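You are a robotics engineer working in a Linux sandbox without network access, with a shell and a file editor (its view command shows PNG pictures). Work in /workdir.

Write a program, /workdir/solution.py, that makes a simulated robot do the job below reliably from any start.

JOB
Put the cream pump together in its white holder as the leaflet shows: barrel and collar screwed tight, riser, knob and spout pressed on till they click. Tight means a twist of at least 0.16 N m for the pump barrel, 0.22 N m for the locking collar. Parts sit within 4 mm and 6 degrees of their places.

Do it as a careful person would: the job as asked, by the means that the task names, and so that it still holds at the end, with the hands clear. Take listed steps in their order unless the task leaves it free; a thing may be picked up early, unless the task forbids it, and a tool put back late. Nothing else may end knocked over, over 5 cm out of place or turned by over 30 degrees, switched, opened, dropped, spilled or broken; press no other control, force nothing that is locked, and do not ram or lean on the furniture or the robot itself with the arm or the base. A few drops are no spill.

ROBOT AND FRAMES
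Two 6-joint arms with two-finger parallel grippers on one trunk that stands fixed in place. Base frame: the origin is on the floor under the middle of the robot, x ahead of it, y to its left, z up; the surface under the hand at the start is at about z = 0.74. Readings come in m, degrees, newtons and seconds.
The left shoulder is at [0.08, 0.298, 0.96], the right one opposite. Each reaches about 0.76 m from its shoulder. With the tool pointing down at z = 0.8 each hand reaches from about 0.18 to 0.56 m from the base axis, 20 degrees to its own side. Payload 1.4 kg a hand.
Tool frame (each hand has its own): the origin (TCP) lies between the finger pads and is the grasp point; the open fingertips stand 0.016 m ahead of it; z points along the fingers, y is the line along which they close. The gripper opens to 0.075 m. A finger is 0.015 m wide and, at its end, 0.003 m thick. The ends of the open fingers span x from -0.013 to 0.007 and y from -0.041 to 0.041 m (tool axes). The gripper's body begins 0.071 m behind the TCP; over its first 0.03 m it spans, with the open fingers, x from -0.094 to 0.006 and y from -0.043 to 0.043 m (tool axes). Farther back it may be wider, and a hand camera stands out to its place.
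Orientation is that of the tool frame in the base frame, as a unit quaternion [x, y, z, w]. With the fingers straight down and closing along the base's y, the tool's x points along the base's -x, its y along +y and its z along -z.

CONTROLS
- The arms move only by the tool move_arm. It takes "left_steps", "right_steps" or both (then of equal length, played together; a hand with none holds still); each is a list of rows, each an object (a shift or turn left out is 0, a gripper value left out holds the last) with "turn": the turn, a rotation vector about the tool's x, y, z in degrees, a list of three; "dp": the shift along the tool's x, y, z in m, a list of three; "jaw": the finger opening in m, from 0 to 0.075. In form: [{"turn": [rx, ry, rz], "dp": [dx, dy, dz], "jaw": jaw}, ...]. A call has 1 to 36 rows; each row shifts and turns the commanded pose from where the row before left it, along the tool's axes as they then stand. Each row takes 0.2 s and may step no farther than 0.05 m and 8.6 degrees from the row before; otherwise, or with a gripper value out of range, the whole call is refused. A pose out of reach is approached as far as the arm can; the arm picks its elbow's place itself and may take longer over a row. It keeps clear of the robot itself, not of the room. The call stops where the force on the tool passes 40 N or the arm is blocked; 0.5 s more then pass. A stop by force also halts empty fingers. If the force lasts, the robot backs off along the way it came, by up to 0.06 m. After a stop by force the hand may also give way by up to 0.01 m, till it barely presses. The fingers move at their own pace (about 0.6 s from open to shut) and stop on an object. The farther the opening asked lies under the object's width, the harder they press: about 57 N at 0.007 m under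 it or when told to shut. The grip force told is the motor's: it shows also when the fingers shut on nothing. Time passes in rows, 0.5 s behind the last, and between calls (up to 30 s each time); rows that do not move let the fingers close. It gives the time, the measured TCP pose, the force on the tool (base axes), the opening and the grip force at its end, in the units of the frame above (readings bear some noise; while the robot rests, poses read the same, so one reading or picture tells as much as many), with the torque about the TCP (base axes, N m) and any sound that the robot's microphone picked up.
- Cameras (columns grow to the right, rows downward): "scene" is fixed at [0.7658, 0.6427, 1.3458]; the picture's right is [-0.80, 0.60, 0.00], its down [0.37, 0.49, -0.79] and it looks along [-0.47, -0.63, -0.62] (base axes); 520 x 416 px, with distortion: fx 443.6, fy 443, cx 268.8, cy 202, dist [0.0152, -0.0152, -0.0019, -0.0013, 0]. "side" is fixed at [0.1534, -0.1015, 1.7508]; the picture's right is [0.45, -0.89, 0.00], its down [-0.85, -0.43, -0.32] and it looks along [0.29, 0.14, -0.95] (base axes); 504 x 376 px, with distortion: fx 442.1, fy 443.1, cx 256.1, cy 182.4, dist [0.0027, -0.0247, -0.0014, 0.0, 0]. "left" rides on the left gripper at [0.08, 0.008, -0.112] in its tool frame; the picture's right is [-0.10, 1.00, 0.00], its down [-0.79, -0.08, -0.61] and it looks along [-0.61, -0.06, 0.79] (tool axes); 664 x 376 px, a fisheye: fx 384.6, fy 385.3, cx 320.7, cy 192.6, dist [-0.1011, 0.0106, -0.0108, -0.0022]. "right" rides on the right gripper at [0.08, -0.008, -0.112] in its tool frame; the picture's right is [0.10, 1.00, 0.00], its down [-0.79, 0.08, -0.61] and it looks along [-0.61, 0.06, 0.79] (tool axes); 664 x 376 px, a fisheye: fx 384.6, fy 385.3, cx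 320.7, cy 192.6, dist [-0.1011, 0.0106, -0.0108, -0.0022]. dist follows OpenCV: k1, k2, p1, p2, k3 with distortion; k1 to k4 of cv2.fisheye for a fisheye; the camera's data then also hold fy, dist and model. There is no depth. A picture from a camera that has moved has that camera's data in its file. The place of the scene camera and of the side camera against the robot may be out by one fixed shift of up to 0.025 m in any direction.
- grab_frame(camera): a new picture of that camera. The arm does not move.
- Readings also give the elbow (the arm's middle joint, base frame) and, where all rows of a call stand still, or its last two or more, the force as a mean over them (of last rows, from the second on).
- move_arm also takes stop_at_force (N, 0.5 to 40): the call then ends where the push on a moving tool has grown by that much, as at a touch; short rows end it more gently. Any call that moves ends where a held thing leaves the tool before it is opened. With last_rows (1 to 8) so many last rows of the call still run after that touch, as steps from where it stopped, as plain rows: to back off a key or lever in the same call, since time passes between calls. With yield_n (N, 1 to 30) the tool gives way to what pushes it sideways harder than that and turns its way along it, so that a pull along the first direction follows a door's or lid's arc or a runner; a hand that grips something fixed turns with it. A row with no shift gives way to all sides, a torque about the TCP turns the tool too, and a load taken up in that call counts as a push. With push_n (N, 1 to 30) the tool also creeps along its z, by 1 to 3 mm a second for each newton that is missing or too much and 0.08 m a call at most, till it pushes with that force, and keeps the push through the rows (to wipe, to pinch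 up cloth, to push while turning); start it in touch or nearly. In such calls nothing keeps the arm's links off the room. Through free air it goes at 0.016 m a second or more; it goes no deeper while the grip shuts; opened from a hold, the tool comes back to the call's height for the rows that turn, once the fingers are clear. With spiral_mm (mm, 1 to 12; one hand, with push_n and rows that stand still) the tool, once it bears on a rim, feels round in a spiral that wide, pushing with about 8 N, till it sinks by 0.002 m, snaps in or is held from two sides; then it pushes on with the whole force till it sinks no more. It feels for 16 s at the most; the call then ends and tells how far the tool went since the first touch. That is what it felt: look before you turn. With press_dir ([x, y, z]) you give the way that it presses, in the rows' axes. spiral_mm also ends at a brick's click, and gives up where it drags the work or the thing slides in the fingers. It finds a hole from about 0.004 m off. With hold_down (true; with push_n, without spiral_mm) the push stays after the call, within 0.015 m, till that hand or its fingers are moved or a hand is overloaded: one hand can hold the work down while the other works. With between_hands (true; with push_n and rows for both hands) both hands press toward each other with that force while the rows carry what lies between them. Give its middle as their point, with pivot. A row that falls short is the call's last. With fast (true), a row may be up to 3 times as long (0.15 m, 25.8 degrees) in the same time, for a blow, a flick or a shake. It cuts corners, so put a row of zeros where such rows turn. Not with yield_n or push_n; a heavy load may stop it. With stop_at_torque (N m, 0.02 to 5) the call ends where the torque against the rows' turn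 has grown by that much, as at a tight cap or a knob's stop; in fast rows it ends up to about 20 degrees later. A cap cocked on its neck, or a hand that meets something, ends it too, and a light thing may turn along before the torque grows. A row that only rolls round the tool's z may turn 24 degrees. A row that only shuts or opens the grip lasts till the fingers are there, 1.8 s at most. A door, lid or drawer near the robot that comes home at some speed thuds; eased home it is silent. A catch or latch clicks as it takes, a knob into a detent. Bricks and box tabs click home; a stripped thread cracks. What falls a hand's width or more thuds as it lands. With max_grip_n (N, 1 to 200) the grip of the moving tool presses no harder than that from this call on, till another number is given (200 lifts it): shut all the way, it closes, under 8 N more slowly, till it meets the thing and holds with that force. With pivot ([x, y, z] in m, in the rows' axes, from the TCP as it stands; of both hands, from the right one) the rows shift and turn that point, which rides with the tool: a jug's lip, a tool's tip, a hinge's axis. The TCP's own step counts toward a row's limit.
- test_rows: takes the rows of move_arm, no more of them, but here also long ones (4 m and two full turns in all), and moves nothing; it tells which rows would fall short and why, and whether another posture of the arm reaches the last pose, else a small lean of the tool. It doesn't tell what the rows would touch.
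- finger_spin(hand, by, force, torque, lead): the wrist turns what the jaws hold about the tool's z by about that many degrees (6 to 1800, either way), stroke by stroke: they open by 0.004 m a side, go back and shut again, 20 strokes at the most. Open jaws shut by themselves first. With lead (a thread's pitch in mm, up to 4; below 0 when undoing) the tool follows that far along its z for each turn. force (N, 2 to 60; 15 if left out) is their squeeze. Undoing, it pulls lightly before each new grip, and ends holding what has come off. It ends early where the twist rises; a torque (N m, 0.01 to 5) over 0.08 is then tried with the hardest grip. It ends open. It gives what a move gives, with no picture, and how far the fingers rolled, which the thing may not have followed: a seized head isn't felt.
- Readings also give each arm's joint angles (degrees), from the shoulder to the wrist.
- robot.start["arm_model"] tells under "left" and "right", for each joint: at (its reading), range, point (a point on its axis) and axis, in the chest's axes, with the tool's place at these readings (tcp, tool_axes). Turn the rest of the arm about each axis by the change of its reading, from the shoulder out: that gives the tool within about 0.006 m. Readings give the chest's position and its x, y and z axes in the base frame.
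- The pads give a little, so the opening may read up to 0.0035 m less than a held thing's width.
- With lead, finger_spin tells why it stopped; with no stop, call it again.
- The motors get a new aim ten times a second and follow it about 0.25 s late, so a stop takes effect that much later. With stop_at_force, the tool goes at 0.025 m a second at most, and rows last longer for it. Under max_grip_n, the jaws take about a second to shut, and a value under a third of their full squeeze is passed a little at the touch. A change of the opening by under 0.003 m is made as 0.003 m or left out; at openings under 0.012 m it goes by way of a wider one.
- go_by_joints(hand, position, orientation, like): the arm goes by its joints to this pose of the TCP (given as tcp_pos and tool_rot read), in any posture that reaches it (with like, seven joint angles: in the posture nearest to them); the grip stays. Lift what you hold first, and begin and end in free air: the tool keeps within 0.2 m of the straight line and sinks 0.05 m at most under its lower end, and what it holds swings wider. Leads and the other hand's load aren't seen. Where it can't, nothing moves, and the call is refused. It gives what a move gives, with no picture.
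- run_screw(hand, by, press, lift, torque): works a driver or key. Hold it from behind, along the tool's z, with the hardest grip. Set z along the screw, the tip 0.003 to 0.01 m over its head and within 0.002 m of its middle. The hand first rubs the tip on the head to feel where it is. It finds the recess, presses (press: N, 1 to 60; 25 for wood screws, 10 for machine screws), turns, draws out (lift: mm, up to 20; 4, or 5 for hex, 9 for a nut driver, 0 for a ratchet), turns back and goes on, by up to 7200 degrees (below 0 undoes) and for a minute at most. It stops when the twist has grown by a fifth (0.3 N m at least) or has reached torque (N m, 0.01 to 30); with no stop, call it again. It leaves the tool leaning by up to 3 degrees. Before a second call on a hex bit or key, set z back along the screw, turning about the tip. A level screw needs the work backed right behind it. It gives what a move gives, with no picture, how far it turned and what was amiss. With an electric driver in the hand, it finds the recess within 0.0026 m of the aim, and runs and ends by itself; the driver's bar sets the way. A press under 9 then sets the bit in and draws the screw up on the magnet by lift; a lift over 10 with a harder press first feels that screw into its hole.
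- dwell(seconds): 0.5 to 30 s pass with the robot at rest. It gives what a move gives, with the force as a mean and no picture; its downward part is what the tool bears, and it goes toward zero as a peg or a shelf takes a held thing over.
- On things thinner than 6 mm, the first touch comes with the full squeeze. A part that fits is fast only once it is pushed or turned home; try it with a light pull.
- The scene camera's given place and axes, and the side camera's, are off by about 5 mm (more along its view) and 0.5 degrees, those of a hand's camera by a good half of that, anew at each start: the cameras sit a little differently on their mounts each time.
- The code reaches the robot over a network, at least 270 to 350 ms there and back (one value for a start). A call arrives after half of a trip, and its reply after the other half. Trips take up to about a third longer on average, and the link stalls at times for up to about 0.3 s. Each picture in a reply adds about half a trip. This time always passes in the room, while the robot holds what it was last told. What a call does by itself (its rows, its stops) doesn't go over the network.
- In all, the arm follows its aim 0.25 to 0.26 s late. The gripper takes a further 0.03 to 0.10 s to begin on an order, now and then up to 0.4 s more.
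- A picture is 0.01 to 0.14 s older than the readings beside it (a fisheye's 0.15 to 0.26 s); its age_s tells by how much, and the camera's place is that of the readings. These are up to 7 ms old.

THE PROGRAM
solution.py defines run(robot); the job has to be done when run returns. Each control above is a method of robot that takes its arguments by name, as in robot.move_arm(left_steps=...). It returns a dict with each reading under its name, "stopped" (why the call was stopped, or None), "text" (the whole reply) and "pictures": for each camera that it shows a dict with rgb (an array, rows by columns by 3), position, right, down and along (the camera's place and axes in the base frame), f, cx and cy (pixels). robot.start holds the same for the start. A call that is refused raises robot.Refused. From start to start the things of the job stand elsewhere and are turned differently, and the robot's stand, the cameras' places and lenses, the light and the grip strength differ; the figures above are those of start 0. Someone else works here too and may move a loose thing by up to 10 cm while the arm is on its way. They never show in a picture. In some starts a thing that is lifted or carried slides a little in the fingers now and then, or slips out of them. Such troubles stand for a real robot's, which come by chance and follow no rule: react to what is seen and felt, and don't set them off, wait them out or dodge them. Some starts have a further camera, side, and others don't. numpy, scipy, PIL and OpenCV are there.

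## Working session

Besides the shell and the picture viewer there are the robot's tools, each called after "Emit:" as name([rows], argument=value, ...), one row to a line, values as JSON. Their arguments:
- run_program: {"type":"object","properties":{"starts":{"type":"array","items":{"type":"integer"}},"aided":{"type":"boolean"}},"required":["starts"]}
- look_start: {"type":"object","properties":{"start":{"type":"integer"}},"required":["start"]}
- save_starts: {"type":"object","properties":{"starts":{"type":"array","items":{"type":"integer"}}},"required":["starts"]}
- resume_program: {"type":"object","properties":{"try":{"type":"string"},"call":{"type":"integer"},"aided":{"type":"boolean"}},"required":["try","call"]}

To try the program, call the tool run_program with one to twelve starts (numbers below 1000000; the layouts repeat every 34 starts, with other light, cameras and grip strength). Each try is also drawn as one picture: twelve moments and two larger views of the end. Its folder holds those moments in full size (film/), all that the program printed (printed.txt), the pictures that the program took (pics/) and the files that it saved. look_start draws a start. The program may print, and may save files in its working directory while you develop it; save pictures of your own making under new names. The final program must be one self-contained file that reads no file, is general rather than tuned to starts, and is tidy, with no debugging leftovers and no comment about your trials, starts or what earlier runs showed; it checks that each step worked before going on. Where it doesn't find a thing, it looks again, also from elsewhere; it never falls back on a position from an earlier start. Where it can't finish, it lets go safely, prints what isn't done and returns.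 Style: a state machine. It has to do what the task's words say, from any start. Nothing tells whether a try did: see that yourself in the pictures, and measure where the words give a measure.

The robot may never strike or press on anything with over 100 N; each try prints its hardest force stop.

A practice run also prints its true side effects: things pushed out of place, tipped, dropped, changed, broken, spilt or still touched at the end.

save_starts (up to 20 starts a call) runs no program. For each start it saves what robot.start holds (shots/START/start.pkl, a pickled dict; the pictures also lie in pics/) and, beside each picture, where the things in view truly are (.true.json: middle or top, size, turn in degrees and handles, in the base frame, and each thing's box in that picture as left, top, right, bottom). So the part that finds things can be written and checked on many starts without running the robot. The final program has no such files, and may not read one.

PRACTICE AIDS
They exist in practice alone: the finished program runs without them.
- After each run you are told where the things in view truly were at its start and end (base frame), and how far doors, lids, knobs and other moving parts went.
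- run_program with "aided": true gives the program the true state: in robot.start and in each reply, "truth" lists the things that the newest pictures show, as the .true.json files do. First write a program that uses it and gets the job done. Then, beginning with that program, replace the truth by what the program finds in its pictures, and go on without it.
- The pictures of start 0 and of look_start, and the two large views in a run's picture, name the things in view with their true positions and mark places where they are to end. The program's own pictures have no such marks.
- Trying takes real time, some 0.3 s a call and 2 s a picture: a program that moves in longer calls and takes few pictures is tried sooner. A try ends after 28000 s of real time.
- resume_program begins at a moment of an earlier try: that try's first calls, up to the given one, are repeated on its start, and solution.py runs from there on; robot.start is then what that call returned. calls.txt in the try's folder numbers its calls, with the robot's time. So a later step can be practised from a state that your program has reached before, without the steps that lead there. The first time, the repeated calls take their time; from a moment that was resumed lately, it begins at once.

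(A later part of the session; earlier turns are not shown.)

```bash
cd /workdir && cat src/00_head.py src/10_shapes.py src/15_models.py
```

```text
"""Assembles the cream pump in its holder.

The hand cameras find the parts by matching the edges of their known shapes. One Kalman filter
holds the poses of all things together with the errors of the arms and of the camera mounts. A
state machine takes the parts in the leaflet's order, and checks each one before it goes on.
"""
import itertools
from dataclasses import dataclass
from functools import lru_cache

import cv2
import numpy as np
from scipy.linalg import block_diag
from scipy.spatial import ConvexHull
from scipy.spatial.transform import Rotation

MM = 0.001
DEG = np.pi / 180
TABLE = 0.74
EX, EY, EZ = np.eye(3)


# ---------------------------------------------------------------------------------------------
# Poses are 4 x 4 matrices. A twist is a small turn (3) and a shift (3) in a pose's own axes.
# ---------------------------------------------------------------------------------------------

def pose(turn=None, shift=None):
    result = np.eye(4)
    if turn is not None:
        result[:3, :3] = turn
    if shift is not None:
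        result[:3, 3] = shift
    return result


def shifted(x=0.0, y=0.0, z=0.0):
    return pose(shift=(x, y, z))


def turned(axis, angle):
    return pose(cv2.Rodrigues(np.asarray(axis, float) * angle)[0])


def inverse(frame):
    return pose(frame[:3, :3].T, -frame[:3, :3].T @ frame[:3, 3])


def carry(frame, points):
    return np.asarray(points, float) @ frame[:3, :3].T + frame[:3, 3]


def carry_all(frames, points):
    return points @ frames[:, :3, :3].transpose(0, 2, 1) + frames[:, None, :3, 3]


def from_twist(twist):
    return pose(cv2.Rodrigues(np.array(twist[:3], float))[0], twist[3:])


def to_twist(frame):
    return np.r_[Rotation.from_matrix(frame[:3, :3]).as_rotvec(), frame[:3, 3]]


def adjoint(frame):
    """Takes a twist in the axes of `frame` to the axes that `frame` is given in."""
    result = np.zeros((6, 6))
    result[:3, :3] = result[3:, 3:] = frame[:3, :3]
    result[3:, :3] = np.cross(frame[:3, 3], frame[:3, :3].T).T
    return result


def length(vectors):
    return np.sqrt((np.asarray(vectors) ** 2).sum(-1))


def unit(vectors):
    return vectors / (length(vectors)[..., None] + 1e-12)


def angle_between(a, b):
    return np.arctan2(length(np.cross(a, b)), np.dot(a, b))


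def swing(a, b):
    """The shortest turn that takes direction a to direction b."""
    return turned(unit(np.cross(a, b)), angle_between(a, b))


def heading(vector):
    return np.arctan2(vector[1], vector[0])


def wrapped(angle):
    return (angle + np.pi) % (2 * np.pi) - np.pi


def blend(start, end, share):
    return start @ from_twist(to_twist(inverse(start) @ end) * share)


def about(point, turn):
    """A turn about a point of the base frame."""
    return shifted(*point) @ turn @ shifted(*-np.asarray(point))


# ---------------------------------------------------------------------------------------------
# Shapes: convex solids less cuts, dimensioned in millimetres.
# ---------------------------------------------------------------------------------------------

def along_line(start, end, step):
    count = max(1, round(length(end - start) / step))
    return start + (np.arange(count)[:, None] + 0.5) / count * (end - start)


def round_about(radius, step):
    count = max(12, round(2 * np.pi * radius / step))
    angles = (np.arange(count) + 0.5) / count * 2 * np.pi
    return np.c_[np.cos(angles), np.sin(angles), np.zeros(count)]


class Hull:
    """The convex solid between two quadrilaterals with matching corners."""

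    def __init__(self, lower, upper):
        lower, upper = np.array(lower, float) * MM, np.array(upper, float) * MM
        self.corners = np.vstack([lower, upper])
        self.planes = np.unique(ConvexHull(self.corners).equations.round(8), axis=0)
        self.lines = [*zip(lower, np.roll(lower, 1, 0)), *zip(upper, np.roll(upper, 1, 0)),
                      *zip(lower, upper)]

    def distance(self, points):
        return (points @ self.planes[:, :3].T + self.planes[:, 3]).max(-1)

    def crossing(self, eye, rays):
        """How far along each ray it enters and leaves the solid."""
        rate = rays @ self.planes[:, :3].T + 1e-12
        reach = -(self.planes[:, :3] @ eye + self.planes[:, 3]) / rate
        return np.where(rate < 0, reach, -np.inf).max(1), np.where(rate > 0, reach, np.inf).min(1)

    def edges(self, step):
        """Points on the sharp edges, with the direction of the edge."""
        runs = [(along_line(a, b, step), unit(b - a)) for a, b in self.lines]
        return np.vstack([np.c_[points, np.tile(way, (len(points), 1))] for points, way in runs])

    def limbs(self, eye, step):
        """Points where a curved face turns away from the eye, with direction and normal."""
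        return np.empty((0, 9))

    def skin(self, step):
        grid = self.corners[[0, 1, 3, 2, 4, 5, 7, 6]].reshape(2, 2, 2, 3)
        for axis in range(3):
            start, end = np.split(grid, 2, axis)
            count = 2 + int(length(end - start).max() / step)
            grid = np.concatenate(np.linspace(start, end, count), axis)
        outside = np.ones(grid.shape[:3], bool)
        outside[1:-1, 1:-1, 1:-1] = False
        return grid[outside]


class Cylinder:
    def __init__(self, diameter, start, end):
        start, end = np.array(start, float) * MM, np.array(end, float) * MM
        self.radius, self.height = diameter * MM / 2, length(end - start)
        self.frame = pose(shift=start) @ swing(EZ, unit(end - start))
        self.back = inverse(self.frame)

    def distance(self, points):
        local = carry(self.back, points)
        out = length(local[..., :2]) - self.radius
        beyond = abs(local[..., 2] - self.height / 2) - self.height / 2
        return np.where((out > 0) & (beyond > 0), np.hypot(out, beyond), np.maximum(out, beyond))

    def crossing(self, eye, rays):
        eye, rays = carry(self.back, eye), rays @ self.frame[:3, :3] + 1e-12
        spread = (rays[:, :2] ** 2).sum(1)
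        middle = -(rays[:, :2] @ eye[:2]) / spread
        half = np.sqrt(np.maximum(middle ** 2 - (eye[:2] @ eye[:2] - self.radius ** 2) / spread, 0))
        ends = (np.array([[0], [self.height]]) - eye[2]) / rays[:, 2]
        return np.maximum(middle - half, ends.min(0)), np.minimum(middle + half, ends.max(0))

    def edges(self, step):
        ring = round_about(self.radius, step)
        ways = np.cross(EZ, ring) @ self.frame[:3, :3].T
        return np.vstack([np.c_[carry(self.frame, ring * self.radius + EZ * z), ways]
                          for z in (0, self.height)])

    def limbs(self, eye, step):
        eye = carry(self.back, eye)
        if length(eye[:2]) <= self.radius:
            return np.empty((0, 9))
        angles = heading(eye) + np.arccos(self.radius / length(eye[:2])) * np.array([-1, 1])
        axis = along_line(0 * EZ, EZ * self.height, step)
        normals = np.repeat(np.c_[np.cos(angles), np.sin(angles), [0, 0]], len(axis), 0)
        points = carry(self.frame, np.tile(axis, (2, 1)) + normals * self.radius)
        return np.c_[points, np.tile(self.frame[:3, 2], (len(points), 1)),
                     normals @ self.frame[:3, :3].T]

    def skin(self, step):
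        ring = round_about(self.radius, step) * self.radius
        levels = np.linspace(0, self.height, 2 + int(self.height / step))
        return carry(self.frame, np.vstack([ring + EZ * z for z in levels]))


class Sphere:
    def __init__(self, diameter, height):
        self.radius, self.centre = diameter * MM / 2, EZ * height * MM

    def distance(self, points):
        return length(points - self.centre) - self.radius

    def crossing(self, eye, rays):
        eye, spread = eye - self.centre, (rays ** 2).sum(1)
        middle = -(rays @ eye) / spread
        half = np.sqrt(np.maximum(middle ** 2 - (eye @ eye - self.radius ** 2) / spread, 0))
        return middle - half, middle + half

    def edges(self, step):
        return np.empty((0, 6))

    def limbs(self, eye, step):
        toward = unit(eye - self.centre)
        ring = carry(swing(EZ, toward), round_about(self.radius, step))
        normals = unit(ring + toward * self.radius / length(eye - self.centre))
        return np.c_[self.centre + normals * self.radius, np.cross(toward, ring), normals]

    def skin(self, step):
        return self.centre + self.radius * np.vstack([round_about(self.radius, step), EZ, -EZ])


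def rectangle(x0, x1, y0, y1, z):
    return [(x0, y0, z), (x1, y0, z), (x1, y1, z), (x0, y1, z)]


def box(x0, x1, y0, y1, z0, z1):
    return Hull(rectangle(x0, x1, y0, y1, z0), rectangle(x0, x1, y0, y1, z1))


def post(diameter, z0, z1, x=0.0, y=0.0):
    return Cylinder(diameter, (x, y, z0), (x, y, z1))


@dataclass
class Outline:
    """Edge points as one eye sees them, in the shape's own axes."""
    points: np.ndarray
    ways: np.ndarray        # along the edge
    normals: np.ndarray     # out of the shape
    outer: np.ndarray       # true where the background lies on the other side

    def __getitem__(self, keep):
        return Outline(self.points[keep], self.ways[keep], self.normals[keep], self.outer[keep])

    def __len__(self):
        return len(self.points)


class Shape:
    """`tone` tells how the shape stands out from its background. Cuts must not overlap."""

    def __init__(self, tone, solids, cuts=(), marks=(), step=2):
        self.tone, self.solids, self.cuts, self.step = tone, list(solids), list(cuts), step * MM
        self.skin = np.vstack([solid.skin(3 * self.step) for solid in self.solids])
        self.centre = (self.skin.min(0) + self.skin.max(0)) / 2
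        self.radius = length(self.skin - self.centre).max()
        self.creases = np.vstack([self.convex_edges(), *map(self.painted, marks)])

    def distance(self, points):
        result = np.min([solid.distance(points) for solid in self.solids], axis=0)
        for cut in self.cuts:
            result = np.maximum(result, -cut.distance(points))
        return result

    def convex_edges(self):
        """Those edges of the solids and cuts that have air on three sides in the whole."""
        edges = np.vstack([piece.edges(self.step) for piece in self.solids + self.cuts])
        across = unit(np.cross(edges[:, 3:], (0.3, 0.5, 0.8)))
        ring = round_about(1, 0.2)
        around = (ring[:, 0, None, None] * across
                  + ring[:, 1, None, None] * np.cross(edges[:, 3:], across))
        inside = self.distance(edges[:, :3] + 0.2 * MM * around) < 0
        normals = -unit((around * inside[..., None]).sum(0))
        return np.c_[edges, normals][(inside.mean(0) > 0.1) & (inside.mean(0) < 0.4)]

    def painted(self, band):
        """The borders of a band of another colour round a post."""
        edges = band.edges(self.step)
        outward = unit(np.cross(edges[:, 3:], EZ))
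        return np.c_[edges, unit(outward + 0.5 * unit(edges[:, 2:3] - edges[:, 2].mean()) * EZ)]

    def thickness(self, eye, rays, near, far):
        """How much of the shape each ray passes through between `near` and `far`."""
        total = np.zeros(len(rays))
        holes = [cut.crossing(eye, rays) for cut in self.cuts]
        for solid in self.solids:
            enter, leave = solid.crossing(eye, rays)
            enter, leave = np.maximum(enter, near), np.minimum(leave, far)
            total += np.maximum(leave - enter, 0)
            for start, end in holes:
                total -= np.maximum(np.minimum(leave, end) - np.maximum(enter, start), 0)
        return total * length(rays)

    def outline(self, eye):
        rows = np.vstack([self.creases] + [solid.limbs(eye, self.step) for solid in self.solids])
        points, ways, normals = rows[:, :3], rows[:, 3:6], rows[:, 6:]
        rays = points + 0.2 * MM * normals - eye
        seen = self.thickness(eye, rays, 0, 1) < 0.02 * MM
        outer = self.thickness(eye, rays, 1, 9) < 0.02 * MM
        return Outline(points, ways, normals, outer)[seen]


# The parts stand on z = 0. Holder, body and cover have x toward the riser's end.
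BARREL_X, RISER_X = -29.0, 35.0

HOLDER = Shape("plain", [box(-72, 72, -42.6, 42.6, -7, 0), box(-66.8, 8.8, -38.3, 38.3, 0, 10),
                         box(8.8, 66.8, -30.2, 30.2, 0, 10)],
               [box(-55.6, -2.4, -26.7, 26.7, 0, 10), box(-2.4, 55.6, -18.7, 18.7, 0, 10)], step=3)
BODY = Shape("dark", [box(-55, -3.2, -25.9, 25.9, 0, 20.2), box(-3.2, 55, -18, 18, 0, 20.2),
                      post(32.6, 20.2, 30.4, BARREL_X), post(31.8, 20.2, 41.5, RISER_X)],
             [post(16.3, 16, 30.4, BARREL_X), post(22.7, 22, 41.5, RISER_X)])
BALL = Shape("chrome", [Sphere(14, 7)], step=1.2)
BARREL = Shape("plain", [post(41.2, 0, 85.4), post(34.1, 85.4, 101)],
               [post(34, 0, 12), post(29.5, 12, 101)])
RISER = Shape("plain", [post(22, 0, 108.6), post(15.9, 108.6, 121.2)], [post(9.3, 0, 121.2)])
SPRING = Shape("coil", [post(24, 0, 55)])
PLUNGER = Shape("plain", [post(25.6, 0, 13.6), post(13.9, 13.6, 64.8), post(8, 64.8, 75)],
                marks=[post(25.6, 4.7, 8.8)])
COVER = Shape("plain", [box(-59.3, 60.7, -28.1, 28.1, 9.5, 12.9), box(-59.3, 60.7, -28.1, -25.3, 0, 9.5),
                        box(-59.3, 60.7, 25.3, 28.1, 0, 9.5)],
              [post(34.9, 9.5, 12.9, BARREL_X), post(23.9, 9.5, 12.9, RISER_X)])
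COLLAR = Shape("dark", [post(49.5, 0, 20.4)], [post(35, 0, 16.5), post(15.4, 16.5, 20.4)])
KNOB = Shape("red", [post(28.6, 0, 14.8), post(35.5, 14.8, 22.8)])
SPOUT = Shape("dark", [post(24.4, 0, 27.4), Cylinder(10.3, (0, 0, 22), (0, -52.6, 22)),
                       Cylinder(10.3, (0, -50.6, 22), (0, -56, 15.4)), post(10.3, 7.6, 17.4, 0, -56)])

PLATE = box(-120, 120, -100, 100, -8, 0)
BOARD = Shape("blue", [PLATE], step=6)
LEFT_RESTS = Shape("plain", [post(14, 0, 16, 65, 57), post(37, 0, 8, -10, 57),
                             post(14, 0, 8, -85, 57), post(14, 0, 8, -85, 17)],
                   [post(28, 0, 8, -10, 57)])
RIGHT_RESTS = Shape("plain", [post(31, 0, 20, 0, 50), post(22, 0, 16, 75, 75),
                              box(65, 85, 35, 41, 0, 31)])
LEAFLET = Shape("plain", [Hull(rectangle(-210, 210, -96, 96, 0), rectangle(-210, 210, -2, 2, 265))],
                step=12)
# The robot's chest, and the work of others on either side.
SURROUNDINGS = Shape("dark", [box(0, 170, -440, 440, 850, 895), post(100, 895, 1300),
                              box(200, 900, 560, 750, 740, 860), box(200, 900, -750, -660, 740, 860)],
                     step=50)


def finger(side, opening=0.0):
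    """The solids of one finger in the tool's axes."""
    levels = [(-6.1, 5.9, 0, 2.75, 16), (-28.7, 5.5, 0.7, 7.6, -9.8), (-39.1, 5.3, 1.6, 12.3, -21),
              (-57.4, 6, 3.2, 17.1, -34), (-95, 6.7, 3.2, 22.2, -48.5), (-95, 7.4, 4, 24.9, -62)]
    faces = [rectangle(x0, x1, side * (y0 + opening / 2), side * (y1 + opening / 2), z)
             for x0, x1, y0, y1, z in levels]
    return [Hull(a, b) for a, b in zip(faces, faces[1:])]


FINGERS = {side: Shape("dark", finger(side), step=3) for side in (-1, 1)}
FINGERTIPS = {side: finger(side)[0].skin(3.5 * MM) for side in (-1, 1)}
PALM = Shape("dark", [box(-96, 8, -56, 56, -88, -60), post(62, -200, -88, -44)], step=6)
CAMERA = Shape("dark", [box(-14, 70, -10, 10, -126, -112), box(64, 98, -20, 20, -132, -98)], step=4)
LINKS = {1: Shape("plain", [post(90, 70, 290)], step=15),
         2: Shape("plain", [Cylinder(90, (-30, 0, 0), (-60, 0, 245))], step=12),
         3: Shape("dark", [box(-92, 34, -36, 36, -34, 106)], step=8)}
```

```bash
cd /workdir && cat src/20_camera.py src/25_fit.py src/30_belief.py
```

```text
# ---------------------------------------------------------------------------------------------
# Pictures, and the fit of a shape's outline to them.
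# ---------------------------------------------------------------------------------------------

class Lens:
    def __init__(self, data):
        self.focal = np.array([data["f"], data["fy"]])
        self.centre = np.array([data["cx"], data["cy"]])
        self.bend = np.r_[np.asarray(data["dist"])[::-1], 1]
        self.size = np.array(np.shape(data["rgb"])[1::-1])

    def project(self, points):
        off_axis = length(points[..., :2]) + 1e-12
        angle = np.arctan2(off_axis, points[..., 2])
        radius = angle * np.polyval(self.bend, np.minimum(angle, 1.1) ** 2)
        return points[..., :2] * (radius / off_axis)[..., None] * self.focal + self.centre

    def ray(self, pixels):
        flat = (np.asarray(pixels, float) - self.centre) / self.focal
        angle = radius = length(flat)
        for _ in range(10):
            angle = radius / np.polyval(self.bend, np.minimum(angle, 1.1) ** 2)
        return np.concatenate([unit(flat) * np.sin(angle)[..., None], np.cos(angle)[..., None]], -1)

    def shows(self, pixels, margin=3):
        within = ((pixels > margin) & (pixels < self.size - 1 - margin)).all(-1)
        return within & (length((pixels - self.centre) / self.focal) < 0.85)


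class Picture(Lens):
    """A fisheye picture with the joint angles and the opening at which it was taken."""

    def __init__(self, data, joints, gap):
        super().__init__(data)
        self.rgb, self.joints, self.gap = np.asarray(data["rgb"]), joints, gap

    @property
    @lru_cache(maxsize=4)
    def slopes(self):
        """The colour gradients along the columns and rows, and the size of their grain."""
        smooth = cv2.GaussianBlur(self.rgb.astype(np.float32), (0, 0), 0.8)
        slopes = [cv2.Scharr(smooth, -1, dx, 1 - dx, scale=1 / 32) for dx in (1, 0)]
        unclipped = (smooth.max(2) < 245) & (smooth.max(2) > 50)
        return *slopes, float(np.median(abs(slopes[0][unclipped])))


def sample(image, pixels):
    if not len(pixels):
        return np.zeros(pixels.shape[:-1] + image.shape[2:], image.dtype)
    flat = pixels.reshape(len(pixels), -1, 2).astype(np.float32)
    values = cv2.remap(image, flat, None, cv2.INTER_LINEAR, borderMode=cv2.BORDER_REPLICATE)
    return values.reshape(pixels.shape[:-1] + image.shape[2:])


# The change of colour on leaving a shape of that tone.
LEAVING = {"dark": (0.33, 0.33, 0.33), "blue": (0.7, 0, -0.7), "red": (-0.8, 0.4, 0.4)}


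class Trace:
    """An outline laid over a picture, with the likeliest edges across each of its points."""
    CHOICES = 4

    def __init__(self, picture, shape, outline, relative):
        self.picture, self.shape, self.outline = picture, shape, outline
        points = carry(relative, outline.points)
        self.pixels = picture.project(points)
        self.scale = picture.focal[0] / length(carry(relative, shape.centre))
        moves = np.stack([picture.project(points + 1e-4 * axis) - self.pixels
                          for axis in relative[:3, :3].T], 1) / 1e-4
        self.stride = np.einsum("nkp,nk->np", moves, outline.ways) * shape.step
        across = unit(self.stride[:, ::-1] * (1, -1))
        outward = np.einsum("nkp,nk,np->n", moves, outline.normals, across)
        self.across = across * np.where(outward < 0, -1, 1)[:, None]
        rate = np.einsum("nkp,np->nk", moves, self.across)
        self.jacobian = np.c_[np.cross(outline.points, rate), rate]
        self.weights = np.minimum(length(self.stride) / 8, 1)
        if shape.tone in LEAVING:
            self.weights *= np.where(outline.outer, 1, 0.4)
        elif shape.tone == "coil":
            self.weights *= outline.outer

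    def slopes(self, offsets, strides):
        """The colour gradients across and along each point, at offsets across and strides along."""
        pixels = (self.pixels[:, None, None] + self.across[:, None, None] * offsets[:, None]
                  + self.stride[:, None, None] * np.array(strides)[:, None, None])
        gx, gy = (sample(image, pixels) for image in self.picture.slopes[:2])
        nx, ny = self.across.T[..., None, None, None]
        return gx * nx + gy * ny, gy * nx - gx * ny

    def contrast(self, offsets):
        """The strength of an edge of the expected kind at these offsets across each point."""
        normal, sideways = (slope.mean(1) for slope in self.slopes(offsets, (-0.4, 0, 0.4)))
        strength = length(normal) / 3 ** 0.5
        if self.shape.tone == "coil":
            return self.coil_contrast(offsets, strength)
        if self.shape.tone in LEAVING:
            strength = np.where(self.outline.outer[:, None], normal @ LEAVING[self.shape.tone], strength)
        return strength - 0.7 * length(sideways) / 3 ** 0.5

    def coil_contrast(self, offsets, strength):
        """A spring ends where its turns do: it is busy within and calm without."""
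        turns = abs(self.slopes(offsets, np.linspace(-1.7, 1.7, 9))[1].mean(-1)).mean(1)
        sides = -14 * np.gradient(np.sqrt(turns + self.picture.slopes[2]), offsets, axis=1)
        beyond = np.max([abs(self.slopes(offsets + gap, (0,))[0].mean((1, 3)))
                         for gap in 3 + np.arange(5) * MM * self.scale], 0)
        ends = (strength - beyond) * self.outline.outer[:, None]
        return np.where(abs(self.outline.ways[:, 2:]) > 0.5, sides, ends)

    def search(self, reach):
        offsets = np.arange(-reach - 1.5, reach + 1.6, 0.5)
        contrast = np.maximum(self.contrast(offsets), 0)
        before, here, after = contrast[:, :-2], contrast[:, 1:-1], contrast[:, 2:]
        peaks = np.where((here > before) & (here >= after), here, 0)
        places = offsets[1:-1] + 0.25 * (before - after) / np.minimum(before - 2 * here + after, -1e-6)
        faint = 0.8 + 2 * self.picture.slopes[2]
        merit = peaks ** 2 / (peaks ** 2 + faint ** 2) * (0.6 + 0.4 * peaks / (peaks + 4 * faint))
        best = np.argsort(-merit, 1)[:, :self.CHOICES]
        self.merits = np.take_along_axis(merit, best, 1)
        self.offsets = np.where(self.merits > 0, np.take_along_axis(places, best, 1), 0)

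    def affinity(self, twists, blur):
        misses = self.offsets - (twists @ self.jacobian.T)[..., None]
        return self.merits * np.exp(-0.5 * (misses / blur) ** 2)

    def pull(self, twists, blur):
        """The normal equations that draw each of these twists toward the edges near it."""
        share = self.affinity(twists, blur) ** 2
        share *= self.weights[:, None] / (share.sum(-1, keepdims=True) + 0.05) / blur ** 2
        return ((self.jacobian.T * share.sum(-1)[:, None]) @ self.jacobian,
                (share * self.offsets).sum(-1) @ self.jacobian)

    def support(self, twists, blur=1.2):
        """The weight of the points that lie on an edge."""
        return self.affinity(twists, blur).max(-1) @ self.weights


@dataclass
class Fit:
    relative: np.ndarray        # the shape's pose in the camera's frame
    information: np.ndarray
    support: float              # how much of the outline lies on edges
    expected: float             # how much of it is in view

    @property
    def share(self):
        return self.support / (self.expected + 0.5)


def seen_outline(picture, shape, relative, screens):
    """The outline less what is out of the picture or behind the screens (shape, pose)."""
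    outline = shape.outline(inverse(relative)[:3, 3])
    points = carry(relative, outline.points + 0.3 * MM * outline.normals)
    keep = picture.shows(picture.project(points))
    for screen, place in screens:
        centre = carry(place, screen.centre)
        near = keep & (length(np.cross(unit(points), centre)) < screen.radius)
        if near.any():
            far = 2 if shape is SPRING and screen is BARREL else 1      # its mouth looks like a turn
            hidden = screen.thickness(inverse(place)[:3, 3], points[near] @ place[:3, :3], 0, far)
            keep[near] = hidden < 0.02 * MM
    return outline[keep]


def trace_of(picture, shape, relative, screens):
    return Trace(picture, shape, seen_outline(picture, shape, relative, screens), relative)


def fit_outlines(guesses, prior):
    """The poses at which some shapes lie best on the edges in pictures. Each guess is a picture, a
    shape, its pose and its screens, and `prior` is the joint covariance of the poses' twists."""
    stiffness, root = np.linalg.inv(prior), np.linalg.cholesky(prior)
    parts = [slice(6 * index, 6 * index + 6) for index in range(len(guesses))]
    draws = np.random.default_rng(0).normal(size=(150, len(prior)))
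    draws[0], twist = 0, np.zeros(len(prior))
    for stage in range(3):
        traces = [trace_of(picture, shape, relative @ from_twist(twist[part]), screens)
                  for (picture, shape, relative, screens), part in zip(guesses, parts)]
        doubt = np.concatenate([length(trace.jacobian @ root[part]) for trace, part in zip(traces, parts)])
        reach = np.clip(2.5 * np.percentile(doubt, 80) / 4 ** stage, 3, 45) if len(doubt) else 3
        for trace in traces:
            trace.search(reach)
        steps = draws[:int(reach * 5) - 14] @ root.T / 4 ** stage
        for blur in np.geomspace(max(1.2, reach / 7), 0.7, 6 if len(steps) > 1 else 3):
            information, pull = np.zeros((len(steps), *prior.shape)), np.zeros(steps.shape)
            for trace, part in zip(traces, parts):
                information[:, part, part], pull[:, part] = trace.pull(steps[:, part], blur)
            steps = np.linalg.solve(information + stiffness, (pull - stiffness @ twist)[..., None])[..., 0]
        support = np.array([trace.support(steps[:, part]) for trace, part in zip(traces, parts)])
        best = np.argmax(support.sum(0) - 0.5 * (((twist + steps) @ stiffness) * (twist + steps)).sum(1))
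        for part in parts:
            twist[part] = to_twist(from_twist(twist[part]) @ from_twist(steps[best, part]))
        if reach == 3:
            break
    return [Fit(guess[2] @ from_twist(twist[part]), information[best, part, part], found, trace.weights.sum())
            for guess, part, found, trace in zip(guesses, parts, support[:, best], traces)]


def slack_of(shape, relative):
    """What the fit of a shape may be wrong by as a whole, as its model isn't exact."""
    toward = inverse(relative)[:3, 3] - shape.centre
    slack = np.diag(spread(0.25, 0.15) ** 2)
    slack[3:, 3:] += np.outer(toward, toward) * (0.25 * MM / shape.radius) ** 2
    return slack * (16 if shape.tone == "coil" else 1)


# ---------------------------------------------------------------------------------------------
# What the robot believes: a tree of uncertain frames under one Kalman filter.
# ---------------------------------------------------------------------------------------------

def spread(turn, shift):
    """Standard deviations of a twist, from degrees and millimetres (one value or three each)."""
    return np.r_[np.broadcast_to(turn, 3) * DEG, np.broadcast_to(shift, 3) * MM]


def seen(origin, target):
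    return inverse(origin.pose()) @ target.pose()


class Belief:
    def __init__(self):
        self.covariance = np.zeros((0, 0))
        self.members = []

    def enrol(self, member, deviations):
        size = len(self.covariance)
        self.covariance = np.pad(self.covariance, (0, len(deviations)))
        self.covariance[size:, size:] = np.diag(np.square(deviations))
        self.members.append(member)
        return slice(size, size + len(deviations))

    def dismiss(self, count):
        """Forgets the members that came last."""
        del self.members[len(self.members) - count:]
        size = self.members[-1].part.stop
        self.covariance = self.covariance[:size, :size].copy()

    def rewrite(self, part, rows, noise):
        """Makes a part of the state a linear function of the old state, plus noise."""
        self.covariance[part] = rows @ self.covariance
        self.covariance[:, part] = self.covariance @ rows.T
        self.covariance[part, part] += noise

    def rows(self, part):
        return np.eye(part.stop - part.start, len(self.covariance), part.start)

    @staticmethod
    def between(origin, target):
        """The pose of one frame in another, and how it depends on the state."""
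        relative = seen(origin, target)
        return relative, target.jacobian() - adjoint(inverse(relative)) @ origin.jacobian()

    def constrain(self, rows, deviation):
        """Takes in that these functions of the state are right to within `deviation`."""
        cross = self.covariance @ rows.T
        self.covariance -= cross @ np.linalg.solve(rows @ cross + deviation ** 2 * np.eye(len(rows)), cross.T)

    def observe(self, pairs, fits, slack, wobble):
        """Takes in fits of one frame's pose in another. `slack` is the covariance of what the fits
        may be wrong by, and `wobble` one of the state that is added if they come as a surprise."""
        information = block_diag(*(fit.information for fit in fits))
        rows = np.vstack([self.between(*pair)[1] for pair in pairs])

        def misses():
            return np.concatenate([to_twist(inverse(seen(*pair)) @ fit.relative)
                                   for pair, fit in zip(pairs, fits)])

        for scale in (0, 1, 4, 16):
            cross = (self.covariance + scale * wobble) @ rows.T
            gain = np.linalg.solve(np.eye(len(rows)) + information @ (rows @ cross + slack), information)
            if misses() @ gain @ misses() < 10 + 1.5 * len(rows):
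                break
        moved = np.zeros(len(cross))
        for _ in range(2):
            step = cross @ gain @ (misses() + rows @ moved) - moved
            moved += step
            for member in self.members:
                member.nudge(step[member.part])
        shrink = cross @ gain @ cross.T
        self.covariance += scale * wobble - (shrink + shrink.T) / 2


class Frame:
    def __init__(self, belief, parent, local, deviations):
        self.belief, self.parent, self.local = belief, parent, local
        self.part = belief.enrol(self, deviations)

    def pose(self):
        return self.parent.pose() @ self.local if self.parent else self.local

    def jacobian(self):
        rows = self.belief.rows(self.part)
        return rows + adjoint(inverse(self.local)) @ self.parent.jacobian() if self.parent else rows

    def nudge(self, step):
        self.local = self.local @ from_twist(step)

    def reset(self, parent, local):
        """Puts the frame somewhere new and forgets what was known of it."""
        self.parent, self.local = parent, local
        self.belief.rewrite(self.part, 0 * self.belief.rows(self.part), 0)

    def attach(self, parent):
        """Hands the frame over to another parent where it stands."""
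        local, rows = (self.belief.between(parent, self) if parent
                       else (self.pose(), self.jacobian()))
        self.parent, self.local = parent, local
        self.belief.rewrite(self.part, rows, 0)

    def turn_axes(self, turn):
        self.local = self.local @ turn
        self.belief.rewrite(self.part, adjoint(inverse(turn)) @ self.belief.rows(self.part), 0)

    def unseen_move(self, deviations, pivot):
        """The covariance of a move told in the axes of `pivot`, a pose in the base frame."""
        rates = self.belief.rows(self.part).T @ adjoint(inverse(self.pose()) @ pivot) * deviations
        return rates @ rates.T

    def loosen(self, deviations, pivot):
        self.belief.covariance += self.unseen_move(deviations, pivot)


class Thing(Frame):
    def __init__(self, belief, name, shape):
        super().__init__(belief, None, np.eye(4), np.zeros(6))
        self.name, self.shape, self.known = name, shape, False

    def centre(self):
        return carry(self.pose(), self.shape.centre)

    def doubt(self, turn, shift):
        """Allows for a move about the thing's centre (degrees and millimetres, base axes)."""
        self.loosen(spread(turn, shift), shifted(*self.centre()))

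    def held(self):
        return isinstance(self.parent, Hand)

    def wobble(self):
        """A small move that may have come about unseen."""
        if self.held():
            return self.unseen_move(spread((0.5, 1.5, 0.5), (0.7, 0.1, 0.7)), self.parent.pose())
        return self.unseen_move(spread((0.3, 0.3, 1), (1, 1, 0.3)), shifted(*self.centre()))


# The arm: swing about the upright, shoulder, elbow, wrist pitch, wrist yaw and roll.
SHOULDER_OUT, UPPER_ARM, FOREARM, WRIST = 0.02, 0.264, np.hypot(0.06, 0.245), 0.0741
AXES = (2, 1, 1, 1, 0, 2)
ELBOW_BEND = np.arctan2(0.06, 0.245)
TOOL = np.array([0.044, 0, 0.1663])
LOWEST = np.array([-148, -88, 14, -85, -85, -118]) * DEG
HIGHEST = np.array([148, 118, 175, 85, 85, 118]) * DEG
STIFFNESS = np.array([6, 6, 8, 1.2, 0.4, 0.2]) / DEG       # N m per radian


class Kinematics:
    def __init__(self, base):
        self.base = base

    def links(self, joints):
        """A frame on the axis of each joint, turned with it, and last the tool's."""
        shifts = [0, EX * SHOULDER_OUT, EZ * UPPER_ARM, (-0.06, 0, 0.245), EZ * WRIST, 0]
        frames = [self.base]
        for axis, shift, angle in zip(AXES, shifts, np.moveaxis(joints, -1, 0)):
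            step, i, j = np.tile(np.eye(4), angle.shape + (1, 1)), (axis + 1) % 3, (axis + 2) % 3
            step[..., i, i] = step[..., j, j] = np.cos(angle)
            step[..., j, i], step[..., i, j], step[..., :3, 3] = np.sin(angle), -np.sin(angle), shift
            frames.append(frames[-1] @ step)
        return frames[1:] + [frames[-1] @ pose(shift=TOOL)]

    def forward(self, joints):
        return self.links(joints)[-1]

    def rates(self, joints):
        """The tool's twist for a turn of each joint."""
        *frames, tool = self.links(joints)
        frames = inverse(tool) @ np.array(frames)
        axes = frames[range(6), :3, AXES]
        return np.c_[axes, np.cross(frames[:, :3, 3], axes)].T

    def solve(self, tools):
        """Joint angles for one tool pose or an array of them; NaN where it is too far."""
        tools = inverse(self.base) @ tools
        turn = tools[..., :3, :3]
        x, y, z = np.moveaxis(tools[..., :3, 3] - turn @ TOOL, -1, 0)
        swung = np.arctan2(y, x)
        cos, sin = np.cos(swung)[..., None], np.sin(swung)[..., None]
        outward = cos * turn[..., 0, :] + sin * turn[..., 1, :]
        sideways = cos * turn[..., 1, :] - sin * turn[..., 0, :]
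        pitch = np.arctan2(outward[..., 2], turn[..., 2, 2]) % (2 * np.pi)
        out = np.hypot(x, y) - SHOULDER_OUT - WRIST * np.sin(pitch)
        up = z - WRIST * np.cos(pitch)
        bend = (out ** 2 + up ** 2 - UPPER_ARM ** 2 - FOREARM ** 2) / (2 * UPPER_ARM * FOREARM)
        bend = np.arccos(np.where(abs(bend) < 1, bend, np.nan))
        shoulder = np.arctan2(out, up) - np.arctan2(FOREARM * np.sin(bend),
                                                    UPPER_ARM + FOREARM * np.cos(bend))
        elbow = bend + ELBOW_BEND
        return np.stack([swung, shoulder, elbow, pitch - shoulder - elbow,
                         -np.arcsin(np.clip(sideways[..., 2], -1, 1)),
                         np.arctan2(sideways[..., 0], sideways[..., 1])], -1)
```

```bash
cd /workdir && cat src/35_hand.py src/38_terrain.py src/40_world.py src/50_arm.py
```

```text
def camera_pose(data):
    axes = np.array([data["right"], data["down"], data["along"]], float).T
    return pose(Rotation.from_matrix(axes).as_matrix(), data["position"])


class Hand:
    """The true tool frame. The arm's base is a little off its place, and each joint is off its
    reading by a constant, by its sag under the weight beyond it, and by some play that changes
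    as the arm moves."""
    OFFSETS = np.array([0.1, 1.5, 1.5, 2.5, 1.5, 3.5]) * DEG
    SAG, SAG_SPREAD = np.array([1, 3.5, 5, 5]) * DEG, np.array([1, 4, 4, 4]) * DEG
    PLAY = np.array([0.2, 0.2, 0.2, 0.25, 0.25, 0.25]) * DEG

    def __init__(self, belief, name, start):
        self.belief, self.name, self.side = belief, name, 1 if name == "left" else -1
        self.nominal = Kinematics(shifted(0.06, 0.3 * self.side, 0.96))
        self.base = Frame(belief, None, self.nominal.base, spread(1.2, 10))
        model = start["arm_model"][name]
        tool = pose(Rotation.from_matrix(np.array(model["tool_axes"]).T).as_matrix(),
                    np.add(model["tcp"], start["chest position"]))
        self.mount = inverse(tool) @ camera_pose(start["pictures"][name])
        self.lens = Lens(start["pictures"][name])
        self.errors = np.r_[np.zeros(6), self.SAG, np.zeros(6)]
        self.part = belief.enrol(self, np.r_[self.OFFSETS, self.SAG_SPREAD, self.PLAY])
        self.play = slice(self.part.stop - 6, self.part.stop)
        self.joints = np.array([0, 30, 100, 50, 0, 0]) * DEG
        belief.constrain(self.jacobian()[3:], 4 * MM)
        self.reading, self.joints = tool, self.nominal.solve(tool)
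        self.gap = start[name + "_finger_gap"]
        self.camera = Frame(belief, self, self.mount.copy(), spread(0.2, (1.8, 1.8, 3.8)))

    @property
    def kinematics(self):
        return Kinematics(self.base.local)

    def influence(self, joints):
        """How the errors act on the joints in this posture."""
        _, shoulder, elbow, wrist, yaw, _, tool = self.nominal.links(joints)
        masses = [(carry(tool, (-0.04, 0, -0.11)), 1.0), (0.4 * elbow[:3, 3] + 0.6 * wrist[:3, 3], 1.0),
                  (0.5 * shoulder[:3, 3] + 0.5 * elbow[:3, 3], 1.4)]
        hinges = (shoulder, 1, 3), (elbow, 1, 2), (wrist, 1, 1), (yaw, 0, 1)
        loads = [np.cross(EZ, sum(mass * (point - frame[:3, 3]) for point, mass in masses[:count]))
                 @ frame[:3, axis] for frame, axis, count in hinges]
        return np.c_[np.eye(6), np.eye(6)[:, 1:5] * (np.array(loads) - (0.7, 0.38, 0, 0)), np.eye(6)]

    def posture(self):
        """The true joint angles."""
        return self.joints + self.influence(self.joints) @ self.errors

    def reading_at(self, posture):
        """What the tool's pose will read in this true posture."""
        joints = posture
        for _ in range(2):
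            joints = posture - self.influence(joints) @ self.errors
        return self.nominal.forward(joints)

    def leeway(self, postures):
        """How far the joint nearest to its limit is from it. The elbow's last degrees count for
        less, as they add little reach."""
        offsets = self.errors[:6]
        spare = np.minimum(postures - np.maximum(offsets, 0) - LOWEST, HIGHEST - postures + np.minimum(offsets, 0))
        bend = postures[..., 2] - max(offsets[2], 0) - LOWEST[2]
        spare[..., 2] = np.minimum(spare[..., 2], 0.5 * bend * abs(bend))
        return np.nan_to_num(spare, nan=-1).min(-1)

    def pose(self):
        return self.kinematics.forward(self.posture())

    def jacobian(self):
        joints = self.kinematics.rates(self.posture()) @ self.influence(self.joints)
        return joints @ self.belief.rows(self.part) + adjoint(seen(self, self.base)) @ self.base.jacobian()

    def nudge(self, step):
        self.errors = self.errors + step

    def wobble(self):
        rates = self.belief.rows(self.play).T * self.PLAY
        return rates @ rates.T

    def arrive(self, reading, gap):
        """Takes a new reading. The farther the arm went, the less is known of its play."""
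        joints = self.nominal.solve(reading)
        moved = np.maximum(abs(joints - self.joints) - 0.1 * DEG, 0)
        kept = np.exp(-(moved / (15 * DEG)) ** 1.5 - (moved.max() / (40 * DEG)) ** 1.5)
        self.reading, self.joints, self.gap = reading, joints, gap
        self.errors[-6:] *= kept
        self.belief.rewrite(self.play, kept[:, None] * self.belief.rows(self.play),
                            np.diag((1 - kept ** 2) * self.PLAY ** 2))

    def pieces(self, posture=None, gap=None):
        """The shapes of hand and arm with their poses, in one posture or in several."""
        links = self.kinematics.links(self.posture() if posture is None else posture)
        half = (self.gap if gap is None else gap) / 2
        return [(CAMERA, links[-1]), (PALM, links[-1]),
                *((shape, links[-1] @ shifted(y=side * half)) for side, shape in FINGERS.items()),
                *((shape, links[index]) for index, shape in LINKS.items())]


class Terrain:
    """The height of all that stands in the way, on a grid, widened by several margins."""
    CORNER, SIZE = np.array([0.0, -0.75]), np.array([900, 1500])
    MARGINS = (1, 2, 4, 7, 12, 20, 32)

    def __init__(self, pieces, widest=MARGINS[-1]):
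        heights = np.full(self.SIZE, TABLE, np.float32)
        for shape, place in pieces:
            self.stamp(heights, shape, place)
        kernels = [cv2.getStructuringElement(kind, (3, 3)) for kind in (cv2.MORPH_RECT, cv2.MORPH_CROSS)]
        levels = []
        for margin in range(1, widest + 1):
            heights = cv2.dilate(heights, kernels[margin % 2])
            if margin in self.MARGINS:
                levels.append(heights)
        self.levels = cv2.merge(levels).reshape(-1, len(levels))

    def cells(self, points):
        return np.clip(np.rint((points[..., :2] - self.CORNER) / MM).astype(int), 0, self.SIZE - 1)

    def stamp(self, heights, shape, place):
        cells = self.cells(carry(place, shape.skin))
        low, high = np.maximum(cells.min(0) - 2, 0), np.minimum(cells.max(0) + 3, self.SIZE)
        coarse = 1 if shape.step < 5 * MM else 3
        grid = np.moveaxis(np.mgrid[low[0]:high[0]:coarse, low[1]:high[1]:coarse], 0, -1)
        sky = place[:3, 3] + 1000 * EZ
        floor = np.pad(grid.reshape(-1, 2) * MM + self.CORNER, ((0, 0), (0, 1)))
        eye, rays = carry(inverse(place), sky), (floor - sky) @ place[:3, :3] / sky[2]
        depth = np.full(len(rays), np.inf)
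        for solid in shape.solids:
            enter, leave = solid.crossing(eye, rays)
            depth = np.where(enter < leave, np.minimum(depth, enter), depth)
        for cut in shape.cuts if shape is HOLDER else ():
            enter, leave = cut.crossing(eye, rays)
            depth = np.where(enter < leave, np.maximum(depth, leave), depth)
        tops = (sky[2] - depth).reshape(grid.shape[:2]).repeat(coarse, 0).repeat(coarse, 1)
        patch = heights[low[0]:high[0], low[1]:high[1]]
        np.maximum(patch, tops[:patch.shape[0], :patch.shape[1]], out=patch)

    def floors(self, points):
        """For each margin, the highest top within it of each point."""
        cells = self.cells(points)
        return self.levels.take(cells[..., 0] * self.SIZE[1] + cells[..., 1], 0)

    def clearance(self, points):
        room = points[..., 2:].astype(np.float32) - self.floors(points)
        return np.minimum(room, np.float32(MM) * np.array(self.MARGINS, np.float32)).max(-1)

    def room(self, hand, postures, gap, load=None):
        """For each posture, the least clearance of the arm beyond what its parts need. `load` is
        a shape with its pose in the hand."""
        pieces = hand.pieces(postures, gap)
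        tools = pieces[0][1]
        clouds = [(shape.skin, places) for shape, places in pieces]
        clouds += [(FINGERTIPS[side], tools @ shifted(y=side * gap / 2)) for side in FINGERTIPS]
        least = np.full(len(postures), np.inf)
        for points, places in clouds:
            alive = least > -2 * MM
            need = 0.05 * length(carry_all(places[:1], points)[0] - carry(tools[0], 0.01 * EZ))
            need = np.minimum(np.maximum(need - 0.025 * gap, 0), 12 * MM)
            spare = self.clearance(carry_all(places[alive], points)) - need
            least[alive] = np.minimum(least[alive], spare.min(1))
        if load:
            points = carry_all(tools @ load[1], load[0].skin)
            least = np.minimum(least, self.clearance(points).min(1))
        return least


SHAPES = {"holder": HOLDER, "left board": BOARD, "right board": BOARD, "leaflet": LEAFLET,
          "body": BODY, "first ball": BALL, "second ball": BALL, "barrel": BARREL, "riser": RISER,
          "spring": SPRING, "plunger": PLUNGER, "cover": COVER, "collar": COLLAR, "knob": KNOB,
          "spout": SPOUT}
RESTS = {"left board": LEFT_RESTS, "right board": RIGHT_RESTS}
GOOD_FIT = 0.42


class View:
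    """A picture with its camera's frame and the pieces of the robot that may be in it."""

    def __init__(self, world, hand, picture):
        self.hand, self.camera, self.picture = hand, hand.camera, picture
        back = inverse(hand.camera.pose())
        self.robot = [(shape, back @ place) for shape, place in hand.pieces()[1:4] + world.other(hand).pieces()]

    def keep(self):
        """Gives the view a frame of its own, so that it stays of use when the hand moves on."""
        self.camera = Frame(self.hand.belief, self.camera, np.eye(4), np.zeros(6))
        self.camera.attach(None)
        return self

    def wobble(self):
        if self.camera is self.hand.camera:
            return self.hand.wobble()
        return self.camera.unseen_move(spread(0.2, 1), self.camera.pose())

    def shows(self, thing):
        points = carry(seen(self.camera, thing), thing.shape.skin[::7])
        return (self.picture.shows(self.picture.project(points)) & (length(points) < 0.45)).mean() > 0.1


class World:
    def __init__(self, start):
        self.belief = Belief()
        self.hands = {name: Hand(self.belief, name, start) for name in ("left", "right")}
        self.things = {name: Thing(self.belief, name, shape) for name, shape in SHAPES.items()}

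    def known(self):
        return [thing for thing in self.things.values() if thing.known]

    def pieces(self, but=()):
        """The shapes of the known things with their poses."""
        things = [thing for thing in self.known() if thing not in but]
        return ([(thing.shape, thing.pose()) for thing in things]
                + [(RESTS[thing.name], thing.pose()) for thing in things if thing.name in RESTS])

    def other(self, hand):
        return self.hands["right" if hand.name == "left" else "left"]

    def terrain(self, but=(), arm=None):
        """What is in the way: the things, the surroundings and perhaps one hand with its arm."""
        return Terrain([(SURROUNDINGS, np.eye(4)), *self.pieces(but), *(arm.pieces() if arm else ())])

    def screens(self, view, but=()):
        """All that may hide something in a view, in its camera's frame."""
        back = inverse(view.camera.pose())
        return [(shape, back @ place) for shape, place in self.pieces(but)] + view.robot

    def fit(self, sights, wobble):
        """Fits things to views all together. Each sight is a view and a thing."""
        guesses = [(view.picture, thing.shape, seen(view.camera, thing), self.screens(view, [thing]))
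                   for view, thing in sights]
        rows = np.vstack([self.belief.between(view.camera, thing)[1] for view, thing in sights])
        slack = block_diag(*(slack_of(*guess[1:3]) for guess in guesses))
        return fit_outlines(guesses, rows @ (self.belief.covariance + 6 * wobble) @ rows.T + slack)

    def match(self, sights, wobble):
        """Fits things to views, and learns from those that fit."""
        fits = self.fit(sights, wobble)
        good = [((view.camera, thing), fit, slack_of(thing.shape, fit.relative))
                for (view, thing), fit in zip(sights, fits) if fit.share > GOOD_FIT]
        if good:
            pairs, good_fits, slacks = zip(*good)
            self.belief.observe(pairs, good_fits, block_diag(*slacks), wobble)
        return fits

    def learn(self, view, *things):
        """Places the camera by the things at rest, and then fits each of these."""
        resting = [thing for thing in self.known() if not thing.held() and thing not in things
                   and thing.shape is not LEAFLET and view.shows(thing)]
        anchors = [thing for thing in resting + list(things) if not thing.held() and thing.shape is not BALL]
        fits = dict(zip(anchors, self.match([(view, thing) for thing in anchors], view.wobble()))) if anchors else {}
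        for thing in things:
            if thing not in fits or fits[thing].share < GOOD_FIT:
                wobble = thing.wobble() + (thing.parent.wobble() if thing.held() and thing.parent is not view.hand else 0)
                fits[thing], = self.match([(view, thing)], wobble)
        return [fits[thing] for thing in things]

    def match_fingers(self, hand, picture):
        """Learns from the fingers in the picture how the camera sits on the hand."""
        jaws = Shape("dark", finger(-1, picture.gap / MM) + finger(1, picture.gap / MM))
        relative, rows = self.belief.between(hand.camera, hand)
        slack = np.diag(spread(0.1, 0.15) ** 2)
        prior = 2 * rows @ self.belief.covariance @ rows.T + slack
        fit, = fit_outlines([(picture, jaws, relative, [(PALM, relative)])], prior)
        if fit.share > 0.4:
            self.belief.observe([(hand.camera, hand)], [fit], slack, 0)
        return fit


# ---------------------------------------------------------------------------------------------
# Moving an arm.
# ---------------------------------------------------------------------------------------------

class Setback(Exception):
    """Something did not go as planned, and the step has to be tried anew."""


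OPEN, SHUT = 0.075, 0.0


def joint_line(start, end, step=5 * DEG):
    count = 1 + int(abs(end - start).max() / step)
    return np.linspace(start, end, count + 1)[1:]


class Arm:
    def __init__(self, robot, world, hand):
        self.robot, self.world, self.hand, self.name = robot, world, hand, hand.name
        self.command, self.reply, self.load = hand.reading, robot.start, None
        self.parking = np.array([10 * hand.side, -12, 108, 66, 0, 0]) * DEG

    def call(self, control, **arguments):
        reply = self.reply = getattr(self.robot, control)(**arguments)
        for name, hand in self.world.hands.items():
            turn = Rotation.from_quat(reply[name + "_tool_rot"]).as_matrix()
            hand.arrive(pose(turn, reply[name + "_tcp_pos"]), reply[name + "_finger_gap"])
        if reply["stopped"]:
            self.command = self.hand.reading
        return reply

    def play(self, commands, step=0.04, jaw=None, rest=0, **options):
        """Sends the command through these poses. Tells why it was stopped, if it was."""
        rows = []
        for goal in commands:
            whole = to_twist(inverse(self.command) @ goal)
            count = 1 + int(max(length(whole[:3]) / (8 * DEG), length(whole[3:]) / step))
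            for remaining in range(count, 0, -1):
                twist = to_twist(inverse(self.command) @ goal) / remaining
                self.command = self.command @ from_twist(twist)
                rows.append({"turn": (twist[:3] / DEG).tolist(), "dp": twist[3:].tolist()})
        rows += [{"turn": [0, 0, 0], "dp": [0, 0, 0]} for _ in range(rest)]
        if jaw is not None:
            rows[0]["jaw"] = float(np.clip(jaw, SHUT, OPEN))
        for first in range(0, len(rows), 36):
            options[self.name + "_steps"] = rows[first:first + 36]
            if self.call("move_arm", **options)["stopped"]:
                break
        return self.reply["stopped"]

    def strain(self):
        """How far the tool is held off its command, in base axes. The arm acts like a spring."""
        return self.hand.reading[:3, 3] - self.command[:3, 3]

    def trim(self, share=0.6):
        """In free air, takes what the tool is off its command for an error of the joints."""
        self.command = blend(self.command, self.hand.reading, share)

    def posture_for(self, tool):
        posture = self.hand.kinematics.solve(tool)
        if self.hand.leeway(posture) < 0:
            raise Setback(f"out of the {self.name} arm's reach")
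        return posture

    def glide(self, *tools, **options):
        """Moves through these true poses in straight lines."""
        return self.play([self.hand.reading_at(self.posture_for(tool)) for tool in tools], **options)

    def push(self, *shifts, **options):
        """Shifts the command from where it stands to each of these offsets in turn."""
        return self.play([shifted(*shift) @ self.command for shift in shifts], **options)

    def settle(self, tool, within=0.6 * MM, point=(0, 0, 0), tries=5):
        """Glides through free air till this point of the tool is there; height matters less."""
        for _ in range(tries):
            miss = (carry(tool, point) - carry(self.hand.pose(), point)) * (1, 1, 0.4)
            turn = to_twist(inverse(self.hand.pose()) @ tool)[:3]
            if length(miss) < within and length(turn) < 0.7 * DEG:
                break
            if self.glide(tool, step=0.015) or length(self.strain()) > 8 * MM:
                raise Setback(f"the {self.name} hand met something")
            self.trim()

    def jaws(self, gap, **options):
        self.play([self.command], jaw=gap, **options)
        return self.hand.gap

    def way_up(self, posture):
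        """Postures above this one, 20 mm apart, with the tool leaning out where it has to."""
        kinematics, way = self.hand.kinematics, [posture]
        leans = [turned((np.sin(posture[0]), -np.cos(posture[0]), 0), lean * DEG) for lean in range(25)]
        while len(way) < 13:
            tool = shifted(z=0.02) @ kinematics.forward(way[-1])
            postures = kinematics.solve(np.array([about(tool[:3, 3], lean) @ tool for lean in leans]))
            fine = self.hand.leeway(postures) > min(3 * DEG, self.hand.leeway(way[-1]))
            if not fine.any() or tool[2, 3] > 1.08:
                break
            way.append(postures[fine.argmax()])
        return np.array(way)

    def route(self, goal, gap):
        """Postures that lead to the goal up, across and down again; None if all are blocked."""
        terrain = self.world.terrain([self.load], self.world.other(self.hand))
        load = self.load and (self.load.shape, self.load.local)
        up, down = self.way_up(self.hand.posture()), self.way_up(goal)
        rooms = [terrain.room(self.hand, way, gap, load) for way in (up, down)]
        usable = [np.minimum.accumulate(room) >= min(room[0], 0) - 2 * MM for room in rooms]
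        pairs = sorted(itertools.product(*map(np.flatnonzero, usable)), key=sum)
        for need in (12 * MM, 5 * MM, 0):
            for rise, fall in pairs:
                if min(rooms[0][rise], rooms[1][fall]) >= need:
                    across = joint_line(up[rise], down[fall], 2 * DEG)
                    if terrain.room(self.hand, across, gap, load).min() >= need:
                        return [*up[1:rise + 1], *joint_line(up[rise], down[fall]), *down[:fall][::-1]]
        return None

    def travel(self, goal, jaw=None):
        """Goes to a posture through free air, after the other arm has made way if it must."""
        gap = self.hand.gap if jaw is None else max(jaw, self.hand.gap)
        route = self.route(goal, gap)
        if route is None and not self.partner.parked():
            self.partner.park()
            route = self.route(goal, gap)
        if route is None:
            raise Setback(f"no free way for the {self.name} arm")
        if jaw is not None and self.world.terrain().room(self.hand, self.hand.posture()[None], gap) < 2 * MM:
            self.follow(route[:3])
            route = route[3:] or route[-1:]
        self.follow(route, jaw=jaw)

    def follow(self, postures, **options):
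        if self.play([self.hand.reading_at(posture) for posture in postures], rest=2, **options):
            raise Setback(f"the {self.name} arm was stopped")
        self.trim(0.8)

    def above(self, tool, gap, need):
        """The lowest posture over this pose at which the empty hand has that much room."""
        way = self.way_up(self.posture_for(tool))
        roomy = self.world.terrain().room(self.hand, way, gap) > need
        return way[roomy.argmax() if roomy.any() else -1]

    def parked(self):
        return abs(self.hand.posture() - self.parking).max() < 5 * DEG

    def park(self):
        route = None if self.parked() else self.route(self.parking, self.hand.gap)
        if route:
            self.follow(route)

    def picture(self):
        data = self.robot.grab_frame(camera=self.name)["pictures"][self.name]
        self.hand.arrive(camera_pose(data) @ inverse(self.hand.mount), self.hand.gap)
        return Picture(data, self.hand.joints, self.hand.gap)
```

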